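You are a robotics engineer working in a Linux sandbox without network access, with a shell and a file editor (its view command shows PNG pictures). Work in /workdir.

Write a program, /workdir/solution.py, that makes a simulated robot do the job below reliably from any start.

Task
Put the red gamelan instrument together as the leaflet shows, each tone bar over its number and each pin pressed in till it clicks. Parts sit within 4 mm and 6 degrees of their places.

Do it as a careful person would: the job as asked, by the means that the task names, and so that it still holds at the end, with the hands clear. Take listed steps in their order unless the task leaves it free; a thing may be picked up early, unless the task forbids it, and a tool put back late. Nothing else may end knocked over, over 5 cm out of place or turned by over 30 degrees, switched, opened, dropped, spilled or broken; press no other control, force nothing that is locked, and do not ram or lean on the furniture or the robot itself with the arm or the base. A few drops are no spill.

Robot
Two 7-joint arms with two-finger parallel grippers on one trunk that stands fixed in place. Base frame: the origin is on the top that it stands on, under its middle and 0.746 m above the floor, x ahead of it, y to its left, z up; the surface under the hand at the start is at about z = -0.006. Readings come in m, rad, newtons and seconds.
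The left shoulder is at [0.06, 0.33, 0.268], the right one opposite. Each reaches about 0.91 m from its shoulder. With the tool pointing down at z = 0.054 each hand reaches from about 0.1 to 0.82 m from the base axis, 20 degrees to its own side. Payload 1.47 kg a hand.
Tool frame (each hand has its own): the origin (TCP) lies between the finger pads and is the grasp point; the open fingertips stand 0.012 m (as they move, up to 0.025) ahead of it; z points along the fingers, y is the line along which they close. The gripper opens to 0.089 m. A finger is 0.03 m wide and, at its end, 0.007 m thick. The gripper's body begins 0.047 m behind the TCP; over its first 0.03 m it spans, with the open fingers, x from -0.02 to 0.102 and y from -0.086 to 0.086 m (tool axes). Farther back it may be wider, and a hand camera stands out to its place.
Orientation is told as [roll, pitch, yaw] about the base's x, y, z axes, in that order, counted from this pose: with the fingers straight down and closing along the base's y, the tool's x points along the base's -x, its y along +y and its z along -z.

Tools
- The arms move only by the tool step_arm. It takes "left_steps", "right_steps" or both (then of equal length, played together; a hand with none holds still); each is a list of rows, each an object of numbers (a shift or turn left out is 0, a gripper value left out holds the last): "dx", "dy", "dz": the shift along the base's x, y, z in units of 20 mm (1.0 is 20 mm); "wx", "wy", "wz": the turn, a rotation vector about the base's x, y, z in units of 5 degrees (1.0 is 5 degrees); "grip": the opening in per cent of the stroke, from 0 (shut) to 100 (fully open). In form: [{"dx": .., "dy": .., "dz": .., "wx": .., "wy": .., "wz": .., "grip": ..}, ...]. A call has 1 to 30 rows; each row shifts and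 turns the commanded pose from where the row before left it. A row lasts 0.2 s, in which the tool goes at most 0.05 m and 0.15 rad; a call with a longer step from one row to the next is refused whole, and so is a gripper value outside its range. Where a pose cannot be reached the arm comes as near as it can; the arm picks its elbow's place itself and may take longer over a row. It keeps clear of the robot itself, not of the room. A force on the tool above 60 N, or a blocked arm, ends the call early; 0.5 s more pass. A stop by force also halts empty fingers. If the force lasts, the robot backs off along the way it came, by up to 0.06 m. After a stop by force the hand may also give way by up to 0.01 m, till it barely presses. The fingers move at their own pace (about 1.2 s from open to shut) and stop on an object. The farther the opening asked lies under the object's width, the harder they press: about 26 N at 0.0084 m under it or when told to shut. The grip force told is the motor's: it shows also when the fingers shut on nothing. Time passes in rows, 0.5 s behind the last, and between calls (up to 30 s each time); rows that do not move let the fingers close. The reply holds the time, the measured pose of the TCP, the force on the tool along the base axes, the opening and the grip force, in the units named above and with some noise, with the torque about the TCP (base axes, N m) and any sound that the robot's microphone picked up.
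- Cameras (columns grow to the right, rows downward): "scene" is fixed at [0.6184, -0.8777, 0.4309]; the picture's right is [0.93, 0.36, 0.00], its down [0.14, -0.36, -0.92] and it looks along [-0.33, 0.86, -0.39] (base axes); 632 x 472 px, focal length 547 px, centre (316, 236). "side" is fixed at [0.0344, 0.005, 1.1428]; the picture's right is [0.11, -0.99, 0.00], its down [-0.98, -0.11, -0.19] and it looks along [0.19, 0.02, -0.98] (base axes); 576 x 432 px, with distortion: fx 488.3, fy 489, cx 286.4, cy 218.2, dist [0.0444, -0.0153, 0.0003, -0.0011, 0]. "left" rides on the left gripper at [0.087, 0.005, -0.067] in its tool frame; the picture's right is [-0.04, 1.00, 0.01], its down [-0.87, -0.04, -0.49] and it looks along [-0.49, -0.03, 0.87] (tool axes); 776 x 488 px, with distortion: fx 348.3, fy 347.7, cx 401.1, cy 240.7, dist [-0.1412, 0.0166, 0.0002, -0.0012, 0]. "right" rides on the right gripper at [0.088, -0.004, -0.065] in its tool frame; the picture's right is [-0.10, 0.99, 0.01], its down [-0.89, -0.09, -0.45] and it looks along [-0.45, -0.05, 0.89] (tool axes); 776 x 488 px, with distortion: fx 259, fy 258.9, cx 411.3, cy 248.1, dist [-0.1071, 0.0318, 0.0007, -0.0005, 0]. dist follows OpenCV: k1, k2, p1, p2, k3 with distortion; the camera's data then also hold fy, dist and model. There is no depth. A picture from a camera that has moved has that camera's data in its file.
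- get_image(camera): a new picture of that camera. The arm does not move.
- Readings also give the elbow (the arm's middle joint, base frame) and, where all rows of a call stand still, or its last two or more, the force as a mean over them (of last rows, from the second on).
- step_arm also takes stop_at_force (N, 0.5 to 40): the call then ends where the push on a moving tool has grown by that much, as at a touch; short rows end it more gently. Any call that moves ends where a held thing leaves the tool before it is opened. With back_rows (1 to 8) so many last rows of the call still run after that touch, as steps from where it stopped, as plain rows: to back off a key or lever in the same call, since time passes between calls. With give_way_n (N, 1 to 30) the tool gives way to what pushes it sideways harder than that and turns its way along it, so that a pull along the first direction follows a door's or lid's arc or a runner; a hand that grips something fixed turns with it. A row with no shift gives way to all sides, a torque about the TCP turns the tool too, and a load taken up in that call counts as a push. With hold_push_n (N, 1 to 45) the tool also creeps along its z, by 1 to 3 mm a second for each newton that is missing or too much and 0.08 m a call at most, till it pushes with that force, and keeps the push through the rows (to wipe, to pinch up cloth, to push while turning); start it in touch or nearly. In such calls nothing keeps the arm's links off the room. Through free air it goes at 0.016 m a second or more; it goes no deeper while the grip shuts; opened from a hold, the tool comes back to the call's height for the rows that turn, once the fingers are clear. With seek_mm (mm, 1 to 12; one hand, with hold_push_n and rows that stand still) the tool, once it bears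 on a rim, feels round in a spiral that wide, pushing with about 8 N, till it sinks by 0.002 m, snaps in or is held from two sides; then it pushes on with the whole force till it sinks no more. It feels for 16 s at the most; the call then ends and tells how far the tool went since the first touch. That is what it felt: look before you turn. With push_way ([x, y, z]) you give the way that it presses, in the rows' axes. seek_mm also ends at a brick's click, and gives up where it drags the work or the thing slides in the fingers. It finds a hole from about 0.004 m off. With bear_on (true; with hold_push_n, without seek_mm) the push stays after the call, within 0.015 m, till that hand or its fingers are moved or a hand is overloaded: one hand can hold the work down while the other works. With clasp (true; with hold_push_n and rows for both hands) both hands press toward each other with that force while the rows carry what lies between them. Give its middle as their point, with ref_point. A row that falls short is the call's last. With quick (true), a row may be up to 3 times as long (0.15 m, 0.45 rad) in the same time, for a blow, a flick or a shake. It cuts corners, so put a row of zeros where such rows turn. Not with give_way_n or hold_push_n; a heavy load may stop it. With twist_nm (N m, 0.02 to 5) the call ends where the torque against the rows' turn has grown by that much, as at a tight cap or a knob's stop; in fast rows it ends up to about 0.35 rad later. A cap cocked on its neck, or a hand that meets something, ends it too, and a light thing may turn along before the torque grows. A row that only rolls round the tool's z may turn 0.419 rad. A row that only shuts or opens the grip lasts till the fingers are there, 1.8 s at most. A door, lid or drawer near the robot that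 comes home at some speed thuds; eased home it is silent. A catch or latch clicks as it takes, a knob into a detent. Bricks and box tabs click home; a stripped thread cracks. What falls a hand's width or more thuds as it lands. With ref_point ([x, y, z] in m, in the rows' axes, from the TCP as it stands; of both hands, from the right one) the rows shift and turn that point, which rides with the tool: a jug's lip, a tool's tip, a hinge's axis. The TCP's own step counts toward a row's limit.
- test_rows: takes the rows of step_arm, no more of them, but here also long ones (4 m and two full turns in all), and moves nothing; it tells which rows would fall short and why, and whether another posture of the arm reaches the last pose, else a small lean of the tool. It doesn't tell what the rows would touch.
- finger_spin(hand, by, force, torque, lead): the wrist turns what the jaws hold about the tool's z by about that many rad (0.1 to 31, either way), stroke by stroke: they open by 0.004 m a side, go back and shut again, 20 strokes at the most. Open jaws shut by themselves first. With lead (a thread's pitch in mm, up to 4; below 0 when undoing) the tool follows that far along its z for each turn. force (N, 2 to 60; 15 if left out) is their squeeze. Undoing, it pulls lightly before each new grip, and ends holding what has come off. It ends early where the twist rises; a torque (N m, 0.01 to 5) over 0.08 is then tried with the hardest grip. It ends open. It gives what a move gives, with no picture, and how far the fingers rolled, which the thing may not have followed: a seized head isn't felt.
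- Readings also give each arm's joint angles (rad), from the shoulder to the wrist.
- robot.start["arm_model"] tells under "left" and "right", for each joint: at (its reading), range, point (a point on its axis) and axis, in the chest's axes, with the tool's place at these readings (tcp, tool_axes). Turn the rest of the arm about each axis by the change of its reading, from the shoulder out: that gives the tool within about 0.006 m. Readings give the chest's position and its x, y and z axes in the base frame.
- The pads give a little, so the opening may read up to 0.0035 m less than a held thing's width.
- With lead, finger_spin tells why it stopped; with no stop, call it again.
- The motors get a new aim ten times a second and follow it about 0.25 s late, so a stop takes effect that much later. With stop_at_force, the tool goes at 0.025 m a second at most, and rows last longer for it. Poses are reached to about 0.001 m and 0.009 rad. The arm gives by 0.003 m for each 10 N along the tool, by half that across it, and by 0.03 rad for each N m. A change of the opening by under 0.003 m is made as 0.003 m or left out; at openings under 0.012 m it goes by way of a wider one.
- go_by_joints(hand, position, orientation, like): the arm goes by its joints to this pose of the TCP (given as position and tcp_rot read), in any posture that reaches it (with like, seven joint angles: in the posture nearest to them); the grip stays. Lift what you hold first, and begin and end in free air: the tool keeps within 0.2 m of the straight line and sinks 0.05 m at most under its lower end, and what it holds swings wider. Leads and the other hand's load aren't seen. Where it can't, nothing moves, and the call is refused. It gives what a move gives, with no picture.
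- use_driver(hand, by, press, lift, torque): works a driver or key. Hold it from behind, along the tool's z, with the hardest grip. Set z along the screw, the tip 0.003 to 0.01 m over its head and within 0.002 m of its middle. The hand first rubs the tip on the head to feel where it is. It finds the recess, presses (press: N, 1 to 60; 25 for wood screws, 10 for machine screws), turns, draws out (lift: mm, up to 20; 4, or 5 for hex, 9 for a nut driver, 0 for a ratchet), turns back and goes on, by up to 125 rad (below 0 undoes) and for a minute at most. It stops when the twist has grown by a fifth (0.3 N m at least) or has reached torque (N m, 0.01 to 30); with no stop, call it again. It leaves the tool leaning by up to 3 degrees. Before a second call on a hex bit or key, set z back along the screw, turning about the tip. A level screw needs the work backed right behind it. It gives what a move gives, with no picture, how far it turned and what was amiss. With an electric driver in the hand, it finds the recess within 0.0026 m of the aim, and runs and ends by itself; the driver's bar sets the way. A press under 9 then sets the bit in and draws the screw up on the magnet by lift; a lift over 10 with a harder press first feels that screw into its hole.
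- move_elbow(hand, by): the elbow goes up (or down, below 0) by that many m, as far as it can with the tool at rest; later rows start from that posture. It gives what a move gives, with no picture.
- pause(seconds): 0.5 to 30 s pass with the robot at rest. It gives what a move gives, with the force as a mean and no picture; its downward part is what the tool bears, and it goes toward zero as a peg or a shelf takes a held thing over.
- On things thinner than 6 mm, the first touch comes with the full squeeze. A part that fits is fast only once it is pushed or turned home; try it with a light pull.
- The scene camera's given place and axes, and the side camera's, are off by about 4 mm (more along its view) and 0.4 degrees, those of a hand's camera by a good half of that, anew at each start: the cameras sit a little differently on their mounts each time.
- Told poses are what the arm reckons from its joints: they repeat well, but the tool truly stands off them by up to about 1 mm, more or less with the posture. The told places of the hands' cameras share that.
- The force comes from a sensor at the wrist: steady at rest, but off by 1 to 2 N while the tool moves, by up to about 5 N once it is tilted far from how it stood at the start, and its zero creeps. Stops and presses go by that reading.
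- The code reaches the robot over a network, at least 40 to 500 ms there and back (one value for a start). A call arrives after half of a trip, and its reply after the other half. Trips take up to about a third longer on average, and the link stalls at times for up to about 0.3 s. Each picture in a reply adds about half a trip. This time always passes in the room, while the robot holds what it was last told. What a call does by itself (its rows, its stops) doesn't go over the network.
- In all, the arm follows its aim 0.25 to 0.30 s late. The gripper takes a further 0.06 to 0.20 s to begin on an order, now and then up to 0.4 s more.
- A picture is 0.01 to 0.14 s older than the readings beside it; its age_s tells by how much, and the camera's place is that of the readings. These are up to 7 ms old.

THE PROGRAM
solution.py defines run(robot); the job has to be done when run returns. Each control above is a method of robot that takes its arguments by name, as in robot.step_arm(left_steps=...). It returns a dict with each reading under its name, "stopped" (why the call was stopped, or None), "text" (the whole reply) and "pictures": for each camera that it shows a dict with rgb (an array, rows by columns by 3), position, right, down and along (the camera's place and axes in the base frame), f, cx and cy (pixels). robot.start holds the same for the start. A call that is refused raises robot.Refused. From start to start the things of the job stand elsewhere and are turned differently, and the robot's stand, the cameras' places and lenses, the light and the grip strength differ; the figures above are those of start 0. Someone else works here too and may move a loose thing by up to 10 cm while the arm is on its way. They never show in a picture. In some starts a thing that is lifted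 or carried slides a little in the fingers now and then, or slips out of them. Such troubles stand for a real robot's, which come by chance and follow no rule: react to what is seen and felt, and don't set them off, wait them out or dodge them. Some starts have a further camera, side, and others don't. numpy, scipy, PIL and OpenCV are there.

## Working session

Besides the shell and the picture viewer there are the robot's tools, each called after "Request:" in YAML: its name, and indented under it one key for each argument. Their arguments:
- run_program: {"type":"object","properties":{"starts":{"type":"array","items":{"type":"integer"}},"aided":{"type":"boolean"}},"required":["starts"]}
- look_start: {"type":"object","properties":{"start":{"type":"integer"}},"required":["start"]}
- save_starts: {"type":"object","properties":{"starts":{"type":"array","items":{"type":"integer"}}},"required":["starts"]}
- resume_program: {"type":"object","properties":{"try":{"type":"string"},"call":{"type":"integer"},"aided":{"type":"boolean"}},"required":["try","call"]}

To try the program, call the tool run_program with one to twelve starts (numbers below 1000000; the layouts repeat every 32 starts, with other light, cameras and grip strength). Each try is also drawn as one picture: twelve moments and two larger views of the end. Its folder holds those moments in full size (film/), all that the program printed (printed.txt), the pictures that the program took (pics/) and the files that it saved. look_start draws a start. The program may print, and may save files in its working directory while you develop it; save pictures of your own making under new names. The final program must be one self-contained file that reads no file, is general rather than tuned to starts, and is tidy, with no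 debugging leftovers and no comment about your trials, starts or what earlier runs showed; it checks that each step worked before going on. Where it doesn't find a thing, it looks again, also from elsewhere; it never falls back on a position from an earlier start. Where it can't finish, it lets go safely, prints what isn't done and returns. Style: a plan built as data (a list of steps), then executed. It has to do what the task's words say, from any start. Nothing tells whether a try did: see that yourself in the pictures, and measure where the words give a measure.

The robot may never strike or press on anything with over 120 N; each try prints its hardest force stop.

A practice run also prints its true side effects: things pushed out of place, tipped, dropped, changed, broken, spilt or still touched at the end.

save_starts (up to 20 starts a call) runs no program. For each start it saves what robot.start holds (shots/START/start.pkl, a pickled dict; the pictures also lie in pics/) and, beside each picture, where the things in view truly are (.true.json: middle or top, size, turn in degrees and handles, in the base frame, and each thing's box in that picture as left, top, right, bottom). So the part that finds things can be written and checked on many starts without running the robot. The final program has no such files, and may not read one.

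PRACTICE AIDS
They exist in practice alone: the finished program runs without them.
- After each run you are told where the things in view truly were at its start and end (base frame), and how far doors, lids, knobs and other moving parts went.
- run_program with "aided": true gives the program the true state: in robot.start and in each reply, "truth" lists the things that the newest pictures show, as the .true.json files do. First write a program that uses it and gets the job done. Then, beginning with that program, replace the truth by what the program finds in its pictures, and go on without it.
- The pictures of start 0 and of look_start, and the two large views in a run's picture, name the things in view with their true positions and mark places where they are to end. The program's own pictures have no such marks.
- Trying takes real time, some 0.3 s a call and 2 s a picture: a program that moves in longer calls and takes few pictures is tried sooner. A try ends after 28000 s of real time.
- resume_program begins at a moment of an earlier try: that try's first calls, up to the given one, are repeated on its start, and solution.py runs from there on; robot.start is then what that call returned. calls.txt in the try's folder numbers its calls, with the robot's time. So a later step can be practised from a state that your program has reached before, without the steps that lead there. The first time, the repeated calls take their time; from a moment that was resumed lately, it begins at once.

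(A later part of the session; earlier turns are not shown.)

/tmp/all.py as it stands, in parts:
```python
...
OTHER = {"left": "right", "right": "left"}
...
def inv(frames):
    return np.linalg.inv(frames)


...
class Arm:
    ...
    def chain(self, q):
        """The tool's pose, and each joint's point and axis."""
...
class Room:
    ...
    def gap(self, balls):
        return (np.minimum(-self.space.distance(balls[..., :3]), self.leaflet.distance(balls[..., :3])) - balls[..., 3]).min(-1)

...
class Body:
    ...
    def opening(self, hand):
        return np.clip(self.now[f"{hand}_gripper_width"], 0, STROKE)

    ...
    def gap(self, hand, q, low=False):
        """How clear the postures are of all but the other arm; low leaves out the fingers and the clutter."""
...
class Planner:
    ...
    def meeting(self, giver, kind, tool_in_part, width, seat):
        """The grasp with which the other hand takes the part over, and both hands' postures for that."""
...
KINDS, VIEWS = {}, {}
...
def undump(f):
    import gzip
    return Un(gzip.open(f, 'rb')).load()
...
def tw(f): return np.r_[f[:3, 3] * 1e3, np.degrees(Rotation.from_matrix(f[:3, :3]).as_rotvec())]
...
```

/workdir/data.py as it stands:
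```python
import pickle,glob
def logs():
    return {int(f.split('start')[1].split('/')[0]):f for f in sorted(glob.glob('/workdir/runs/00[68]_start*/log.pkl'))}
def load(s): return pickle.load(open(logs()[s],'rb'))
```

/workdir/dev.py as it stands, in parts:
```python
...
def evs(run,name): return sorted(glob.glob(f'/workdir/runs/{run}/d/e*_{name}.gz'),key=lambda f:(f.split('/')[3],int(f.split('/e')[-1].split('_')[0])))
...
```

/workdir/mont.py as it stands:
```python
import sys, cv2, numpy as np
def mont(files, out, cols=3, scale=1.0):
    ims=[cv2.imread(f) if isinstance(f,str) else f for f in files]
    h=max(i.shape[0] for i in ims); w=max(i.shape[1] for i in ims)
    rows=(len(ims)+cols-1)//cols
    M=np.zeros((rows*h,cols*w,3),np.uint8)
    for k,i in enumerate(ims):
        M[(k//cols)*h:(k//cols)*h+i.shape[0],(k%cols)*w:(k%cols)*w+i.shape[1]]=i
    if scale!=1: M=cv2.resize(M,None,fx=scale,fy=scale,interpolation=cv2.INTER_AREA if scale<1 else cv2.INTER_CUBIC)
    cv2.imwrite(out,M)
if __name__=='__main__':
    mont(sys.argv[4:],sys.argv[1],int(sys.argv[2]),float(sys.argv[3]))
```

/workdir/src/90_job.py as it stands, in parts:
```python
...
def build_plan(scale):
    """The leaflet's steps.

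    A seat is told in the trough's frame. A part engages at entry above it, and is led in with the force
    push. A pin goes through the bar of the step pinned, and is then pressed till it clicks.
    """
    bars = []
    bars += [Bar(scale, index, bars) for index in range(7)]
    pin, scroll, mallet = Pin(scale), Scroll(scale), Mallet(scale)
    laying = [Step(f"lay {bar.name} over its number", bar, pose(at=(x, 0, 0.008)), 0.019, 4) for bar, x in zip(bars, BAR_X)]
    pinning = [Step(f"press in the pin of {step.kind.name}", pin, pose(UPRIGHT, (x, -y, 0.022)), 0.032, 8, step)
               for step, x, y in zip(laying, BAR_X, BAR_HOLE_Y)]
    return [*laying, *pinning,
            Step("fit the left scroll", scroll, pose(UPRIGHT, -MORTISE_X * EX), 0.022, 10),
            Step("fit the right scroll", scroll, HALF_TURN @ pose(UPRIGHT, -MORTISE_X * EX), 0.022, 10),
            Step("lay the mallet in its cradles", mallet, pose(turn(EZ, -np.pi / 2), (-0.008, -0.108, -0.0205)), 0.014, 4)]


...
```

```bash
cd /workdir && grep -n "carry_out" runs/015_start30/log.txt | cut -c1-90 | sed 's/press in the pin of tone bar/P/; s/over its number//' | tr '\n' ' '; echo; ./lg 015_start30 440 520 130
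```

```text
24:[37 55s] >> carry_out e5 lay tone bar 1  False 55:[63 134s] >> carry_out e12 lay tone bar 2  False 65:[71 146s] !! carry_out e12 the left arm finds no free way 66:[71 146s] >> carry_out e16 lay tone bar 2  True 124:[138 278s] >> carry_out e25 lay tone bar 3  False 153:[162 325s] >> carry_out e32 lay tone bar 4  False 185:[189 382s] >> carry_out e39 lay tone bar 5  False 215:[214 433s] >> carry_out e46 lay tone bar 6  False 244:[238 487s] >> carry_out e53 lay tone bar 7  False 273:[262 533s] >> carry_out e60 P 1 False 291:[280 576s] !! carry_out e60 the fingers did not get hold of the pin 293:[281 577s] >> carry_out e66 P 1 True 325:[312 632s] !! carry_out e66 go_by_joints was refused: it found no way there; nothing m 333:[318 650s] >> carry_out e74 P 1 True 396:[377 755s] >> carry_out e82 P 2 False 447:[423 842s] >> carry_out e88 P 3 False 501:[472 934s] >> carry_out e94 P 4 False 551:[517 1023s] >> carry_out e100 P 5 False 602:[564 1115s] >> carry_out e106 P 6 False 677:[634 1264s] >> carry_out e116 P 7 False 779:[736 1480s] >> carry_out e132 fit the left scroll False 822:[796 1594s] !! carry_out e132 the scroll is no longer where it was 824:[797 1595s] >> carry_out e140 fit the left scroll True 
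[440 878s] l st [0. 0. 120.8] p [561.5 -26.7 171.7] F [-0.5 0.1 -0.7] w 4.5
[440 878s] >> hand_over e92 left
[441 880s] l go p [383.3 -66.8 178.3] F [-0.5 -0.2 -0.1] w 4.5
[442 882s] r st [0 0 0] p [215.8 -485.7 559.8] F [0.3 -0.3 0.1] w 26.1
[443 884s] r go p [372. -328.5 382.3] F [1.9 -1.4 -0.7] w 26.1
[444 886s] r go p [370.6 -155.8 219.3] F [2.6 -2.7 -0.9] w 26.1
[445 887s] r st [2.6 16. -12.4] p [372.4 -139.6 206.8] F [2.6 -2.8 -1. ] w 26.1
[446 889s] r st [5. 23.7 -17.4] sf=4.0 p [377.5 -116. 189.8] F [2.4 -2.8 -0.8] w 26.1
[447 890s] r st [0 0 0] p [377.5 -116.1 190. ] F [2.5 -2.7 -0.5] w 14.1
[448 892s] l st [0 0 0] p [382.8 -66.9 177.7] F [-0.6 -0.3 -0.3] w 14.7
[449 894s] l st [-2.6 29.9 40. ] sf=20 p [380.1 -36.7 217.7] F [-0.3 0.1 -0.1] w 14.7
[449 894s] >> insert e93 right press in the pin of tone bar 3
[450 896s] r st [0. 0. 8.4] p [378.2 -115.9 197.9] F [2.7 -2.9 -0.8] w 14.1
[451 898s] l go p [443.1 228.4 572.5] F [-0.2 -0.2 -0.1] w 14.7
[452 900s] l go p [215.2 485.5 560. ] F [-0.7 -0.1 -0.4] w 14.7
[453 902s] r go p [325.6 -86.6 247.7] F [1.6 -1.6 -0.7] w 14.1
[454 904s] r go p [308.1 -60. 198.6] F [0.3 -0.3 0.2] w 14.1
[455 907s] r st [-0.3 0.3 -61.9] sf=6.0 p [307.8 -60. 136.2] F [0.5 -0.4 0.1] w 14.1
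[456 907s] HELD pin [0.4 0. -1.4] tilt 0
[456 907s] follow_trough -> [0.2 -0.3 -0.6 0. 0. -0.1] (0.0s)
[456 907s] seen_near tone bar 3 -> [0. -0.2 0. -0. -0. -0.2] (0.1s)
[457 910s] r st [-0.3 0.2 -13.1] sf=4.0 p [307.2 -60. 123.5] F [0.3 -0.1 0.2] w 14.1
[458 912s] r st [0.3 0.2 -13.4] sf=4.0 p [307. -59.7 110. ] F [0.3 -0.3 0. ] w 14.1
[459 913s] r st [0.6 -0.2 -0.9] sf=4.0 p [308.1 -59.6 108.9] F [0.4 -0.4 -0.1] w 14.1
[460 915s] r st [-0.5 -0.3 -23.4] sf=8 p [308.4 -59.3 92. ] F [1.2 1.5 -2.3] w 14.1 TOUCH
[461 917s] r st [0 0 0] p [308.4 -60.4 93. ] F [0.3 -0.3 0.1] w 24.0
[462 919s] r st [-0.2 -0.1 35. ] sf=20 p [307.6 -59.8 128.3] F [0.4 -0.3 0. ] w 24.0
[462 919s] >> press right press in the pin of tone bar 3
[463 921s] r st [0 0 0] p [307.7 -59.7 128.1] F [0.3 -0.6 0. ] w 0.0
[464 922s] r st [-0.3 -0.2 -4.9] sf=6.0 p [307.2 -60.2 123.4] F [0.5 -0.3 -0.3] w 0.0
[465 925s] r st [0.2 0.3 -32.2] sf=3 p [307.4 -59.8 104.9] F [0.2 -0.5 0.8] w 0.0 TOUCH
[466 926s] r st [0.1 -0.2 -3. ] p [308.3 -59.7 104.7] F [-0.9 0. 6. ] w 0.0
[467 928s] r st [-1. -0.2 -3. ] p [307.9 -58.6 104.5] F [-0.1 -1.3 11.3] w 0.0
[468 929s] r st [-0.4 -1.5 -3. ] p [308.7 -58.8 104.2] F [-1.5 -0.8 15.3] w 0.0
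[469 930s] r st [-1.6 -1.2 -3. ] p [307.7 -59.7 103.1] F [-0.5 -0.4 18. ] w 0.0
[470 932s] r st [-0.4 -0.3 -3. ] p [307.5 -60.2 99.3] F [0. -1.1 17.3] w 0.0 heard: snap
[471 933s] r st [3.3 3.4 27. ] p [307.3 -60.3 116.8] F [0.4 -0.4 0. ] w 0.0
[472 934s] r st [0. 0. 54.5] p [308.3 -60. 172.4] F [0.3 -0.5 0.3] w 0.0
[472 934s] >> carry_out e94 press in the pin of tone bar 4 False
[473 937s] r go p [215.2 -485.2 559.6] F [0. -0.2 -0.3] w 0.0
[474 940s] l go p [227.7 117.3 167.2] F [-0.5 0. -0.4] w 14.7
[476 943s] l st [-11.7 -65. 2.5] p [215.9 52.8 170.4] F [-0.8 0.2 -0.1] w 14.7
[478 945s] l st [26.3 -63. 0.4] p [242.9 -11.1 171. ] F [-0.3 -0.3 -0.1] w 14.7
[479 945s] take_stock e95 pin 0.07 -> <pin [179.5 50.9 0.5] 0.90> (0.8s)
[479 945s] choose e96 <pin [179.5 50.9 0.5] 0.90> -> Way(1.2 left use 1 c 0.0 w 5 o 17) (0.9s)
[479 945s] >> pick_up e97 <pin [179.5 50.9 0.5] 0.90> Way(1.2 left use 1 c 0.0 w 5 o 17)
[480 951s] l go p [174.6 62. 171.2] F [-0.3 -0.3 -0.2] w 14.7
[481 953s] l st [0 0 0] p [174.7 61.9 171.2] F [-0.4 0. 0. ] w 18.0
[482 958s] l st [-0.2 -0.4 -102.3] sf=6.0 p [175.4 62.1 68.6] F [-0.8 0. -0.2] w 18.0
[484 961s] l st [-0.9 -0.6 -49.7] sf=4.0 p [173.7 61. 19.2] F [-0.6 0.3 0.5] w 18.0 TOUCH
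[485 963s] l st [0 0 0] p [173.7 61. 19.1] F [-0.4 0.1 -0.1] w 4.5
[486 965s] l st [0. 0. 30.] sf=40 p [174.3 61.3 49.4] F [-0.5 0. -0.1] w 4.5
[487 967s] l st [0. 0. 121.9] p [173.7 60. 170.5] F [-0.4 0. -0.4] w 4.5
[487 967s] >> hand_over e98 left
[488 970s] l go p [289.8 -69.1 178.3] F [-0.6 -0.3 -0.1] w 4.5
[489 972s] r st [0 0 0] p [215.7 -485.2 560. ] F [0.1 -0.3 0.1] w 26.1
[490 974s] r go p [311.8 -157.2 215.3] F [2.3 -4.8 0. ] w 26.1
[491 976s] r st [-4.1 16.2 -11. ] p [307.5 -141.3 204.9] F [1.9 -4.5 -0.1] w 26.1
[492 978s] r st [-4.7 25.1 -16.8] sf=4.0 p [302.6 -116.1 187.9] F [1.9 -4.6 -0.3] w 26.1
[493 979s] r st [0 0 0] p [302.5 -115.9 188.1] F [1.6 -3.9 1.5] w 14.4
[494 981s] l st [0 0 0] p [290. -69.5 179.3] F [-0.5 -0.2 -0.1] w 14.7
[495 984s] l st [-14.7 23.9 41.4] sf=20 p [275.4 -44.7 220.1] F [-0.6 0. -0.3] w 14.7
[495 984s] >> insert e99 right press in the pin of tone bar 4
[496 985s] r st [0. 0. 13.] p [302.9 -115.8 201.7] F [2.1 -4.4 -0.5] w 14.4
[497 987s] l go p [436.9 288.8 378.4] F [-0.3 -0.1 0. ] w 14.7
[498 989s] l go p [215.5 485.3 559.4] F [-0.2 0. -0.2] w 14.7
[499 991s] r go p [339.5 -137.8 222.5] F [0.4 -2.3 -0.1] w 14.4
[500 993s] r go p [313.8 -114.9 198.1] F [0.5 -0.1 0.3] w 14.4
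[501 997s] r st [-0.2 -0.2 -62.8] sf=6.0 p [313.4 -115.2 135.7] F [0.2 -0.3 0. ] w 14.4
[502 997s] HELD pin [-0.2 0. -0. ] tilt 1
[502 997s] follow_trough -> [0. 0. 0.3 0. 0. -0. ] (0.0s)
[502 997s] seen_near tone bar 4 -> [-0.1 0.9 -0. 0. -0. 0.1] (0.1s)
[503 999s] r st [1.2 0.1 -13.2] sf=4.0 p [314.7 -114.9 122.5] F [0.1 -0.4 0. ] w 14.4
[504 1001s] r st [-0.1 -0.2 -13. ] sf=4.0 p [314.5 -115.1 109.1] F [0. -0.2 0. ] w 14.4
[505 1002s] r st [-0.8 -0. -0.6] sf=4.0 p [313.6 -115.2 108.2] F [0.3 -0.5 0.1] w 14.4
[506 1005s] r st [0.1 0.1 -23.3] sf=8 p [314.6 -114.2 91.6] F [0.3 1.2 -0.8] w 14.4 TOUCH
[507 1006s] r st [0 0 0] p [313.6 -115.4 92.9] F [0.1 -0.1 -0.1] w 24.0
[508 1009s] r st [-0.2 0.1 35. ] sf=20 p [314.3 -114.8 127.4] F [0.2 -0.1 -0.1] w 24.0
[508 1009s] >> press right press in the pin of tone bar 4
[509 1010s] r st [0 0 0] p [314.3 -114.8 127.2] F [0.1 -0.1 -0.2] w 0.0
[510 1011s] r st [-0.8 -0.3 -3.7] sf=6.0 p [313.4 -115. 123.9] F [0.3 -0.2 -0.2] w 0.0
[511 1015s] r st [0.1 -0.1 -32.4] sf=3 p [313. -115.3 104.8] F [-0.1 -0.3 0.7] w 0.0 TOUCH
[512 1016s] r st [0.4 0.1 -3. ] p [314.3 -114.3 104.9] F [-1.2 -1.6 5.8] w 0.0
[513 1017s] r st [-1.1 -1.2 -3. ] p [314.6 -114.5 104.8] F [-1.3 -0.4 11.4] w 0.0
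[514 1019s] r st [-1.4 -0.7 -3. ] p [314. -114.4 103.8] F [-0.1 -1.3 13.7] w 0.0
[515 1020s] r st [-0.5 -1. -3. ] p [313.7 -115.1 101.7] F [-0.4 -1.1 15.4] w 0.0
[516 1022s] r st [2.5 2.9 24. ] p [312.8 -114.6 117. ] F [0. -0.2 -0.4] w 0.0
[517 1023s] r st [0. 0. 54.3] p [312.5 -115.4 171.6] F [0.2 -0.1 0.3] w 0.0
[517 1023s] >> carry_out e100 press in the pin of tone bar 5 False
[518 1027s] r go p [192. -74.3 187.5] F [-0.7 -1.2 0.5] w 0.0
[520 1029s] r st [-17.2 -64.6 -9.7] p [175.1 -138.8 177.3] F [0.1 -1.9 -0.1] w 0.0
```

```bash
cd /workdir && grep -h -B3 "REFUSED" runs/015_start{30,15}/log.txt | sed 's/\([0-9]\.[0-9][0-9]\)[0-9]*/\1/g; s/  */ /g' | cut -c1-210; ./evl 015_start30 736 860; ./evl 015_start15 640 740
```

```text
[310 629s] . l st [ 0. 0. 121.9] p [488.8 262.4 172. ] F [ 0.4 0. -0.1] w 4.5
[310 629s] >> hand_over e72 left
[311 632s] . l go p [507.8 145. 360.4] F [ 0. 0.1 -0.9] w 4.5
[312 632s] REFUSED go_by_joints {'hand': 'left', 'position': [0.36, -0.07, 0.17], 'like': [0.92, 0.06, 0.0, 2.71, 0.02, -0.52, -0.37], 'orientation': [-0.41, 0.81, 1.69]} it found no way there; nothing moved
--
[269 580s] . l st [ 0. 0. 124.2] p [446.4 575.1 175.8] F [ 0. -0.6 -0.1] w 4.4
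[269 580s] >> hand_over e64 left
[270 583s] . l go p [542.8 236.3 180.4] F [-0.2 -0.3 0. ] w 4.4
[271 583s] REFUSED go_by_joints {'hand': 'left', 'position': [0.36, -0.07, 0.17], 'like': [0.91, 0.05, 0.0, 2.71, -0.00, -0.51, -0.35], 'orientation': [-0.40, 0.82, 1.69]} it found no way there; nothing moved
--
[449 943s] . l st [ 0. 0. 124.4] p [520.6 224. 176.3] F [ 0. -0.3 -0.3] w 4.4 stops so far: 1, the hardest at 60 N
[449 943s] >> hand_over e90 left
[450 946s] . l go p [541.5 -0.1 544.6] F [ 0. -0.7 -0.2] w 4.4 stops so far: 1, the hardest at 60 N
[451 946s] REFUSED go_by_joints {'hand': 'left', 'position': [0.36, -0.06, 0.17], 'like': [0.91, 0.04, 0.0, 2.71, 0.01, -0.51, -0.36], 'orientation': [-0.40, 0.81, 1.69]} it found no way there; nothing moved
--
[531 1112s] . l st [ 0. 0. 124.] p [543.9 18.2 175.9] F [-0.1 -0.9 -0.7] w 4.4 stops so far: 1, the hardest at 60 N
[531 1112s] >> hand_over e104 left
[532 1116s] . l go p [494.3 -51.3 396.3] F [-0.2 -0.9 -0.5] w 4.4 stops so far: 1, the hardest at 60 N
[533 1116s] REFUSED go_by_joints {'hand': 'left', 'position': [0.36, -0.07, 0.17], 'like': [0.92, 0.04, 0.0, 2.71, 0.02, -0.51, -0.37], 'orientation': [-0.40, 0.81, 1.69]} it found no way there; nothing moved
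[736 1480s] >> carry_out e132 fit the left scroll False
[744 1491s] take_stock e133 scroll 0.07 -> <scroll [516 -313 43] 0.50>
[744 1491s] take_stock e134 scroll 0.2 -> <scroll [516 -313 43] 0.49>
[751 1506s] take_stock e135 scroll 0.07 -> <scroll [479 86 43] 0.45>
[786 1561s] take_stock e136 scroll -> <scroll [517 -310 45] 0.51> <scroll [479 86 45 ] 0.49>
[792 1583s] take_stock e137 scroll 0.07 -> <scroll [515 -312 44 ] 0.50>
[792 1583s] choose e138 <scroll [515 -312 44 ] 0.50> -> Way(0.4 right use 0 c 0.0 w 38 o 50)
[796 1594s] !! pick_up e139 the scroll is no longer where it was
[796 1594s] !! carry_out e132 the scroll is no longer where it was
[797 1595s] >> carry_out e140 fit the left scroll True
[803 1603s] follow_trough -> [0.3 0.4 -0.1 0. 0. -0.1]
[803 1603s] seen_near scroll -> None
[803 1603s] sits e141 fit the left scroll -> False
[809 1612s] take_stock e142 scroll 0.07 -> <scroll [479 86 43] 0.43>
[815 1624s] take_stock e143 scroll 0.07 -> <scroll [516 -311 43] 0.52>
[850 1679s] take_stock e144 scroll -> <scroll [516 -311 44] 0.57> <scroll [481 86 44] 0.48>
[856 1698s] take_stock e145 scroll 0.07 -> <scroll [481 86 43] 0.46>
[856 1698s] take_stock e146 scroll 0.2 -> <scroll [480 86 43] 0.44>
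[641 1345s] >> insert e123 right press in the pin of b 7
[646 1356s] follow_trough -> [0.1 0.5 -0. 0. 0. 0. ]
[646 1356s] seen_near b 7 -> [-0.4 -0.2 0. -0. 0. -0.2]
[652 1370s] >> press right press in the pin of b 7
[661 1384s] >> carry_out e124 fit the left scroll False
[667 1392s] take_stock e125 scroll 0.07 -> <scroll [610 -177 14] 0.78>
[667 1392s] choose e126 <scroll [610 -177 14] 0.78> -> Way(1.1 right use 1 c 0.0 w 17 o 29)
[675 1412s] >> hand_over e128 right
[683 1430s] >> insert e129 left fit the left scroll
[689 1443s] . HELD scroll [1.3 -0. 0.5] tilt 2
[689 1443s] !! measure_load e130 the scroll has turned in the fingers
[689 1443s] !! insert e129 the scroll has turned in the fingers
[689 1443s] !! carry_out e124 the scroll has turned in the fingers
[690 1445s] >> set_down e131 left
[697 1464s] >> carry_out e132 fit the left scroll True
[704 1474s] follow_trough -> [0.3 -0.5 -0.3 0. 0. -0. ]
[704 1474s] seen_near scroll -> None
[704 1474s] sits e133 fit the left scroll -> False
[711 1486s] take_stock e134 scroll 0.07 -> <scroll [193 -100 13] 0.57>
[711 1486s] choose e135 <scroll [193 -100 13] 0.57> -> Way(13 left use 2 c 0.8 w 39 o 51)
[715 1498s] !! pick_up e136 the scroll is no longer where it was
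[715 1498s] !! carry_out e132 the scroll is no longer where it was
[716 1500s] >> carry_out e137 fit the left scroll True
[722 1510s] follow_trough -> [-0.1 -0.1 -0.1 0. 0. -0. ]
[722 1510s] seen_near scroll -> None
[722 1510s] sits e138 fit the left scroll -> False
[728 1518s] take_stock e139 scroll 0.07 -> <scroll [193 -99 12] 0.60>
[728 1518s] choose e140 <scroll [193 -99 12] 0.60> -> Way(14 right use 2 c 0.7 w 39 o 51)
[736 1542s] >> set_down e142 right
[736 1542s] !! set_down e142 there is no free place on the table
[736 1542s] !! carry_out e137 there is no free place on the table
[737 1544s] >> set_down e143 right
[737 1544s] !! set_down e143 there is no free place on the table
[738 1546s] >> set_down e144 right
[738 1546s] !! set_down e144 there is no free place on the table
[739 1548s] >> set_down e145 right
[739 1548s] !! set_down e145 there is no free place on the table
[740 1551s] >> set_down e146 right
[740 1551s] !! set_down e146 there is no free place on the table
```

```bash
cd /workdir && sed -n '310,313p' runs/015_start30/calls.txt | cut -c1-400; cat > exp/x.py <<'E'
from dev import *
np.set_printoptions(precision=2)
for f in evs('015_*','hand_over'):
    c=undump(f); job=c['job']; g,seat=c['args']; b=job.body; load=b.loads[g]; VIEWS.clear() if len(VIEWS)>60 else 0
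    gr,P=job.planner.meeting(g,load.kind,inv(load.frame),b.opening(g),seat); t=OTHER[g]
    print(f[18:-13],g[0],P[g][1],tw(b.arms[g].chain(P[g][1:])[0][0])[:3].round(),f'{b.gap(g,P[g][1:])[0]:.3f}',P[t][1])
E
./py exp/x.py
```

```text
310 629.4 s step_arm
311 632.1 s go_by_joints
312 633.3 s step_arm
313 637.3 s go_by_joints
start0/d/e66 r [0.76 0.02 0.   2.36 1.24 0.55 1.08] [386.  67. 172.] 0.004 [ 0.37 -0.48  0.    2.8   1.27  0.67 -0.54]
start0/d/e72 l [ 0.82 -0.01  0.    2.38  1.05  0.45 -1.77] [383. -65. 176.] 0.007 [ 0.23 -0.4   0.    2.76  1.32  0.88  2.42]
start0/d/e78 l [ 0.83 -0.01  0.    2.38  1.05  0.44 -1.76] [383. -66. 176.] 0.007 [ 0.23 -0.4   0.    2.76  1.32  0.88  2.42]
start0/d/e88 l [ 0.31 -0.43  0.    2.78  1.09  0.69  1.  ] [380. 135. 174.] 0.005 [ 0.84 -0.02  0.    2.38  1.57  0.46 -0.65]
start0/d/e115 l [ 1.05 -0.23  0.    2.67  0.18  0.14 -0.6 ] [294. -65. 182.] 0.012 [ 0.11 -0.53  0.    2.9   1.25  1.15 -1.03]
start0/d/e137 l [ 0.82 -0.01  0.    2.38  1.03  0.45 -1.75] [383. -66. 176.] 0.007 [ 0.23 -0.4   0.    2.76  1.32  0.88 -0.72]
start15/d/e58 r [0.77 0.01 0.   2.36 1.23 0.55 1.1 ] [386.  68. 176.] 0.019 [ 0.36 -0.49  0.    2.8   1.26  0.67 -0.53]
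start15/d/e64 l [ 0.91  0.05  0.    2.71 -0.   -0.52 -0.35] [369. -71. 172.] 0.017 [ 0.24 -0.28  0.    2.56  0.94  1.01  2.25]
start15/d/e72 r [ 0.84 -0.02  0.    2.39  1.02  0.41 -1.69] [381.  67. 179.] 0.022 [ 0.2  -0.37  0.    2.74  1.29  0.93 -0.75]
start15/d/e78 l [ 0.67 -0.26  0.    2.64  1.25  0.44  1.12] [379.  33. 177.] 0.020 [ 0.6  -0.24  0.    2.6   1.42  0.63 -0.68]
start15/d/e84 l [ 0.92  0.05  0.    2.71  0.03 -0.51 -0.37] [369. -70. 172.] 0.017 [ 0.24 -0.28  0.    2.56  0.94  1.01 -0.89]
start15/d/e90 l [ 0.92  0.05  0.    2.71  0.02 -0.52 -0.37] [369. -70. 172.] 0.017 [ 0.24 -0.28  0.    2.56  0.94  1.01 -0.89]
start15/d/e98 r [0.77 0.01 0.   2.35 1.23 0.55 1.1 ] [386.  68. 176.] 0.019 [ 0.36 -0.49  0.    2.8   1.26  0.67  2.61]
start15/d/e104 l [ 0.92  0.05  0.    2.71  0.03 -0.51 -0.37] [369. -70. 173.] 0.017 [ 0.24 -0.28  0.    2.56  0.94  1.01  2.25]
start15/d/e112 l [ 0.82 -0.02  0.    2.37  1.02  0.45 -1.73] [383. -67. 179.] 0.022 [ 0.23 -0.4   0.    2.76  1.32  0.88  2.42]
start15/d/e122 l [ 0.8  -0.02  0.    2.4   1.43  0.48  1.1 ] [380. -67. 176.] 0.014 [ 0.29 -0.39  0.    2.68  1.05  0.84 -0.38]
start15/d/e128 r [ 0.76 -0.25  0.    2.89 -0.06 -0.27 -0.47] [371. -22. 178.] 0.013 [ 0.33 -0.24  0.    2.54  1.15  1.02  2.17]
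start30/d/e72 l [ 0.92  0.06  0.    2.71  0.03 -0.53 -0.37] [369. -70. 170.] 0.019 [ 0.24 -0.27  0.    2.56  0.94  1.    2.25]
start30/d/e80 r [ 0.71  0.06  0.    2.29  1.09  0.7  -1.83] [385.  68. 175.] 0.023 [ 0.26 -0.39  0.    2.72  1.17  0.85 -0.42]
start30/d/e86 l [ 0.82 -0.01  0.    2.37  1.03  0.45  1.4 ] [383. -67. 178.] 0.025 [ 0.23 -0.4   0.    2.76  1.32  0.88 -0.73]
start30/d/e92 l [ 0.82 -0.02  0.    2.37  1.02  0.45 -1.74] [383. -67. 178.] 0.025 [ 0.23 -0.4   0.    2.76  1.32  0.88 -0.73]
start30/d/e98 l [ 1.03 -0.21  0.    2.7  -0.11  0.05 -0.17] [290. -69. 179.] 0.026 [ 0.12 -0.41  0.    2.78  1.1   1.22  2.21]
start30/d/e104 r [ 0.83 -0.02  0.    2.43  1.71  0.45  1.09] [373.  69. 170.] 0.002 [ 0.25 -0.21  0.    2.48  0.81  1.07 -0.4 ]
start30/d/e114 l [ 1.03 -0.22  0.    2.71 -0.11  0.05 -0.18] [290. -68. 179.] 0.026 [ 0.12 -0.41  0.    2.78  1.1   1.22 -0.93]
start30/d/e130 r [ 0.2  -0.37  0.    2.77  1.27  0.87  1.05] [ 373. -131.  170.] 0.002 [ 0.73  0.08  0.    2.19  0.95  0.78 -0.12]
```

```bash
cd /workdir && ls && wc -l src/*.py && cat src/00_geometry.py src/10_arm.py
```

```text
build.py
cam.py
data.py
dev.py
ed.py
evl
exp
lg
mont.py
pics
py
runs
shots
solution.py
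src
start0
tap.py
tru.py
v
  129 src/00_geometry.py
  127 src/10_arm.py
  146 src/20_view.py
   99 src/25_shape.py
   38 src/30_trough.py
  287 src/40_kinds.py
  163 src/50_room.py
  210 src/60_body.py
  134 src/70_stock.py
  149 src/80_planner.py
  300 src/90_job.py
 1782 total
import itertools
from collections import Counter, namedtuple
from contextlib import suppress

import cv2
import numpy as np
from scipy import ndimage
from scipy.spatial import ConvexHull, KDTree
from scipy.spatial.transform import Rotation

MM, DEGREE, FAR = 0.001, np.pi / 180, 9.0
HANDS = ("left", "right")
OTHER = {"left": "right", "right": "left"}
EX, EY, EZ = np.eye(3)


class Setback(Exception):
    """A step did not work out; it may be tried again."""


class Slip(Setback):
    """A part has left the hand that held it."""


class NoWay(Setback):
    """An arm cannot get to where it was to go."""


# --------------------------------------------------------------------------
# Geometry. Poses are 4 x 4 matrices; all helpers take stacks of them, too.
# --------------------------------------------------------------------------

def norm(v):
    return np.linalg.norm(v, axis=-1)


def unit(v):
    v = np.asarray(v, float)
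    return v / np.maximum(norm(v), 1e-12)[..., None]


def pose(rot=np.eye(3), at=(0, 0, 0)):
    rot, at = np.asarray(rot), np.asarray(at)
    out = np.zeros(np.broadcast_shapes(rot.shape[:-2], at.shape[:-1]) + (4, 4))
    out[..., :3, :3], out[..., :3, 3], out[..., 3, 3] = rot, at, 1
    return out


def inv(frames):
    return np.linalg.inv(frames)


def carry(frames, points):
    """Points given in the frames, told in the frames' parent."""
    return np.asarray(points) @ np.swapaxes(frames[..., :3, :3], -1, -2) + (
        frames[..., None, :3, 3] if np.ndim(points) > 1 else frames[..., :3, 3])


def shifted(frames, by):
    return pose(at=by) @ frames


def turn(axis, angle):
    """Rotation matrices about unit axes."""
    k = np.cross(np.eye(3), np.asarray(axis, float)[..., None, :])
    angle = np.asarray(angle, float)[..., None, None]
    return np.eye(3) + np.sin(angle) * k + (1 - np.cos(angle)) * k @ k


def axes(z, x):
    """Rotation matrices with the given z axis and an x axis as near as can be to x."""
    z = unit(z)
    y = unit(np.cross(z, x))
    return np.stack(np.broadcast_arrays(np.cross(y, z), y, z), -1)


def nudge(twist):
    """The pose that shifts by twist[:3] and turns by the rotation vector twist[3:6]."""
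    return pose(turn(unit(twist[..., 3:6]), norm(twist[..., 3:6])), twist[..., :3])


def twist_between(start, goal):
    """The shift and the rotation vector, in the room's axes, that take one pose to another."""
    return np.r_[goal[:3, 3] - start[:3, 3], Rotation.from_matrix(goal[:3, :3] @ start[:3, :3].T).as_rotvec()]


def heading(angle):
    return np.stack([np.cos(angle), np.sin(angle), np.zeros_like(angle)], -1)


def angle_between(a, b):
    trace = np.sum(a[..., :3, :3] * b[..., :3, :3], axis=(-1, -2))
    return np.arccos(np.clip((trace - 1) / 2, -1, 1))


def combos(*values):
    """All combinations of the values, as one array for each argument."""
    return [g.ravel() for g in np.meshgrid(*values, indexing="ij")]


def around(count):
    return np.arange(count) * 2 * np.pi / count


def box(xs, ys, zs):
    return np.stack(combos(xs, ys, zs), 1).astype(float)


class Solid:
    """A convex body, given by points."""

    def __init__(self, points):
        hull = ConvexHull(points)
        self.corners = np.asarray(points)[hull.vertices]
        planes = np.unique(hull.equations.round(6), axis=0)
        self.normals, self.offsets = planes[:, :3], planes[:, 3]

    def distance(self, points):
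        """A lower bound of the distance; below 0 inside."""
        return (points @ self.normals.T + self.offsets).max(-1)

    def hit(self, eye, rays):
        """How far each ray goes before it meets the body."""
        slope = rays @ self.normals.T
        cross = -(self.normals @ eye + self.offsets) / np.where(np.abs(slope) < 1e-9, 1e-9, slope)
        enter, leave = np.where(slope < 0, cross, 0).max(-1), np.where(slope >= 0, cross, FAR).min(-1)
        return np.where(np.maximum(enter, 0) < leave, enter, FAR)


# --------------------------------------------------------------------------
# The robot's body
# --------------------------------------------------------------------------

TOOL_DOWN = np.diag([-1.0, 1.0, -1.0])
STROKE = 0.089
FINGER_HALF = 0.0155
MAST = np.array([[0.01, 0, z, 0.052] for z in (0.015, 0.05)] + [[x, 0, 0.1, 0.032] for x in (-0.07, -0.025, 0.02, 0.055)]
                + [[0.002 - 0.28 * h, 0, 0.13 + h, 0.028] for h in np.arange(0, 0.9, 0.04)])


def tip_reach(opening):
    """How far the fingertips stand ahead of the TCP; the fingers swing on 55 mm links."""
    return np.sqrt(0.055 ** 2 - (opening / 2 - 0.009) ** 2) - 0.0299


def hand_boxes(opening, margin):
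    """Convex pieces of the fingers and the palm, in the tool frame."""
    half, tip, wide = opening / 2, tip_reach(opening), (-FINGER_HALF - margin, FINGER_HALF + margin)
    root = box(wide, (half - margin, half + 0.013 + 2 * margin), [tip - 0.04])
    finger = np.concatenate([root, box(wide, (half - margin, half + 0.008 + margin), [tip + margin])])
    link = np.concatenate([root, box(wide, (0, 0.06 + 0.6 * half + margin), (-0.042 - 0.3 * half, -0.075))])
    return [finger, link, finger * [1, -1, 1], link * [1, -1, 1], box((-0.027, 0.038), (-0.056, 0.056), (-0.044, -0.15))]


def hand_points(openings):
    """Points on the fingers, the palm and the camera for each opening, in the tool frame."""
    half, tip = openings[:, None] / 2, tip_reach(openings)[:, None]
    out, back = np.array([(0, 0), (3, 0), (6, 0), (6, 7), (12, 13), (12, 21), (12, 30), (13, 39)]).T * MM
    share = np.linspace(0.2, 1, 5)
    y = np.c_[half + out, (1 - share) * (half + 0.013) + share * (0.058 + 0.68 * half)]
    z = np.c_[tip - back, (1 - share) * (tip - 0.039) + share * (-0.041 - 0.45 * half)]
    sides = [np.stack([np.full_like(y, x), side * y, z], -1) for x in np.linspace(-1, 1, 5) * FINGER_HALF for side in (1, -1)]
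    palm = np.concatenate([box((-0.025, 0.005, 0.035), np.linspace(-0.053, 0.053, 5), [-0.046]),
                           box((0.075, 0.114), (-0.022, 0.022), [-0.066]), box([-0.058], (-0.018, 0.018), [-0.084])])
    return np.concatenate(sides + [np.broadcast_to(palm, (len(y),) + palm.shape)], 1)


def hand_balls(opening):
    """Balls (x, y, z, radius) that cover the hand, in the tool frame; the first six are the fingers'."""
    half = opening / 2
    pairs = [(0, half + 0.005, tip_reach(opening) - 0.012, 0.019), (0, half + 0.018, -0.022, 0.023),
             (0, 0.042 + 0.66 * half, -0.052, 0.02), (0.005, 0.025, -0.075, 0.037), (0, 0.015, -0.125, 0.042)]
    single = [(0, 0, -0.18, 0.05), (-0.042, 0, -0.103, 0.027), (0.094, 0, -0.083, 0.025), (0.06, 0, -0.11, 0.018)]
    return np.array([(x, side * y, z, r) for x, y, z, r in pairs for side in (1, -1)] + single)


def place_balls(frames, balls):
    centres = carry(frames, balls[:, :3])
    return np.concatenate([centres, np.broadcast_to(balls[:, 3:], centres.shape[:-1] + (1,))], -1)


def ball_gap(a, b):
    """The least gap between two sets of balls."""
    a, b = a[..., :, None, :], b[..., None, :, :]
    return (norm(a[..., :3] - b[..., :3]) - a[..., 3] - b[..., 3]).min((-1, -2))


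class Arm:
    """Kinematics and bulk of one arm. Postures come in stacks of shape (n, 7)."""

    def __init__(self, name, start):
        model, chest = start["arm_model"][name], np.array(start["chest position"])
        self.at, self.range = np.array(model["at"]), np.array(model["range"])
        self.points, self.axes = np.array(model["point"]) + chest, unit(model["axis"])
        tool_axes = np.array(model["tool_axes"])
        self.tool = pose(axes(tool_axes[2], tool_axes[0]), np.array(model["tcp"]) + chest)
        self.sense = np.sign(self.axes[0, 2])
        self.shoulder = self.points[0]
        self.column = np.array([[*self.shoulder[:2], z, 0.056] for z in np.arange(0, 0.29, 0.04)])
        plate, flange = box((-0.077, 0.077), (-0.067, 0.067), (-0.03, 0.001)), circle(0.064, 16) + [0.014 * EZ, 0 * EZ]
        self.foot = [Solid(corners.reshape(-1, 3) + [*self.shoulder[:2], 0]) for corners in (plate, flange)]
        self.berth = np.concatenate([self.column, [[*self.shoulder, 0.125]]])

    def chain(self, q):
        """The tool's pose, and each joint's point and axis."""
        link, points, joint_axes = np.tile(np.eye(4), (len(q), 1, 1)), [], []
        for point, axis, angle in zip(self.points, self.axes, (q - self.at).T):
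            points.append(carry(link, point))
            joint_axes.append(link[:, :3, :3] @ axis)
            rot = turn(axis, angle)
            link = link @ pose(rot, point - rot @ point)
        return link @ self.tool, np.stack(points, 1), np.stack(joint_axes, 1)

    def solve(self, goals, seed=None):
        """Elbow-up postures for the tool poses, and which of them are good."""
        if seed is None:
            wrist = carry(goals, -0.25 * EZ) - self.shoulder
            q = np.tile([0, -0.1, 0, 2.0, 0, 1.1, 0], (len(goals), 1)).astype(float)
            q[:, 0] = self.sense * np.arctan2(wrist[:, 1], wrist[:, 0])
        else:
            q = np.array(np.broadcast_to(seed, (len(goals), 7)))
        moving, todo = [0, 1, 3, 4, 5], np.arange(len(q))
        for _ in range(30):
            tool, points, joint_axes = self.chain(q[todo])
            tcp, z = tool[:, None, :3, 3], tool[:, None, :3, 2]
            error = np.concatenate([goals[todo, :3, 3] - tcp[:, 0], 0.3 * (goals[todo, :3, 2] - z[:, 0])], 1)
            jac = np.concatenate([np.cross(joint_axes, tcp - points), 0.3 * np.cross(joint_axes, z)], 2)[:, moving]
            step = np.linalg.solve(jac @ jac.transpose(0, 2, 1) + 1e-4 * np.eye(5), jac @ error[..., None])[..., 0]
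            q[np.ix_(todo, moving)] += step / np.maximum(1, np.abs(step).max(1, keepdims=True) / 0.35)
            q[:, :6] = np.clip(q[:, :6], self.range[:6, 0] + 0.03, self.range[:6, 1] - 0.03)
            todo = todo[norm(error) > 2e-4]
            if not len(todo):
                break
        tool, _, joint_axes = self.chain(q)
        have, want = tool[:, :3, 0], goals[:, :3, 0]
        q[:, 6] += np.arctan2(np.sum(np.cross(have, want) * joint_axes[:, 6], 1), np.sum(have * want, 1))
        if seed is None:
            q[:, 6] = (q[:, 6] + np.pi) % (2 * np.pi) - np.pi
        good = (np.abs(q[:, 6]) < self.range[6, 1] - 0.12) & (q[:, 3] > 0.55)
        good &= (np.abs(q[:, 5]) > 0.3) | (np.abs(q[:, 4]) < 0.2)
        good[todo] = False
        return q, good

    def link_balls(self, q):
        """Balls that cover the links; the first five are the upper arm's."""
        _, p, a = self.chain(q)
        upper, fore = p[:, 2] - p[:, 1], self.sense * a[:, 4]
        balls = [(p[:, 1] + 0.06 * a[:, 1], 0.06), (p[:, 1] + 0.2 * upper + 0.065 * a[:, 1], 0.055),
                 (p[:, 1] + 0.4 * upper + 0.03 * a[:, 1], 0.075), (p[:, 1] + 0.62 * upper, 0.055),
                 (p[:, 1] + 0.82 * upper - 0.015 * a[:, 3], 0.055), (p[:, 3], 0.06), (p[:, 3] - 0.06 * a[:, 3], 0.055),
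                 (p[:, 4] - 0.26 * fore - 0.04 * a[:, 3], 0.065), (p[:, 4] - 0.18 * fore, 0.05),
                 (p[:, 4] - 0.1 * fore - 0.02 * a[:, 5], 0.06), (p[:, 4], 0.055), (p[:, 4] - 0.045 * a[:, 5], 0.05),
                 (p[:, 6] - 0.09 * self.sense * a[:, 6], 0.055)]
        return np.stack([np.c_[centre, np.full(len(q), radius)] for centre, radius in balls], 1)
```

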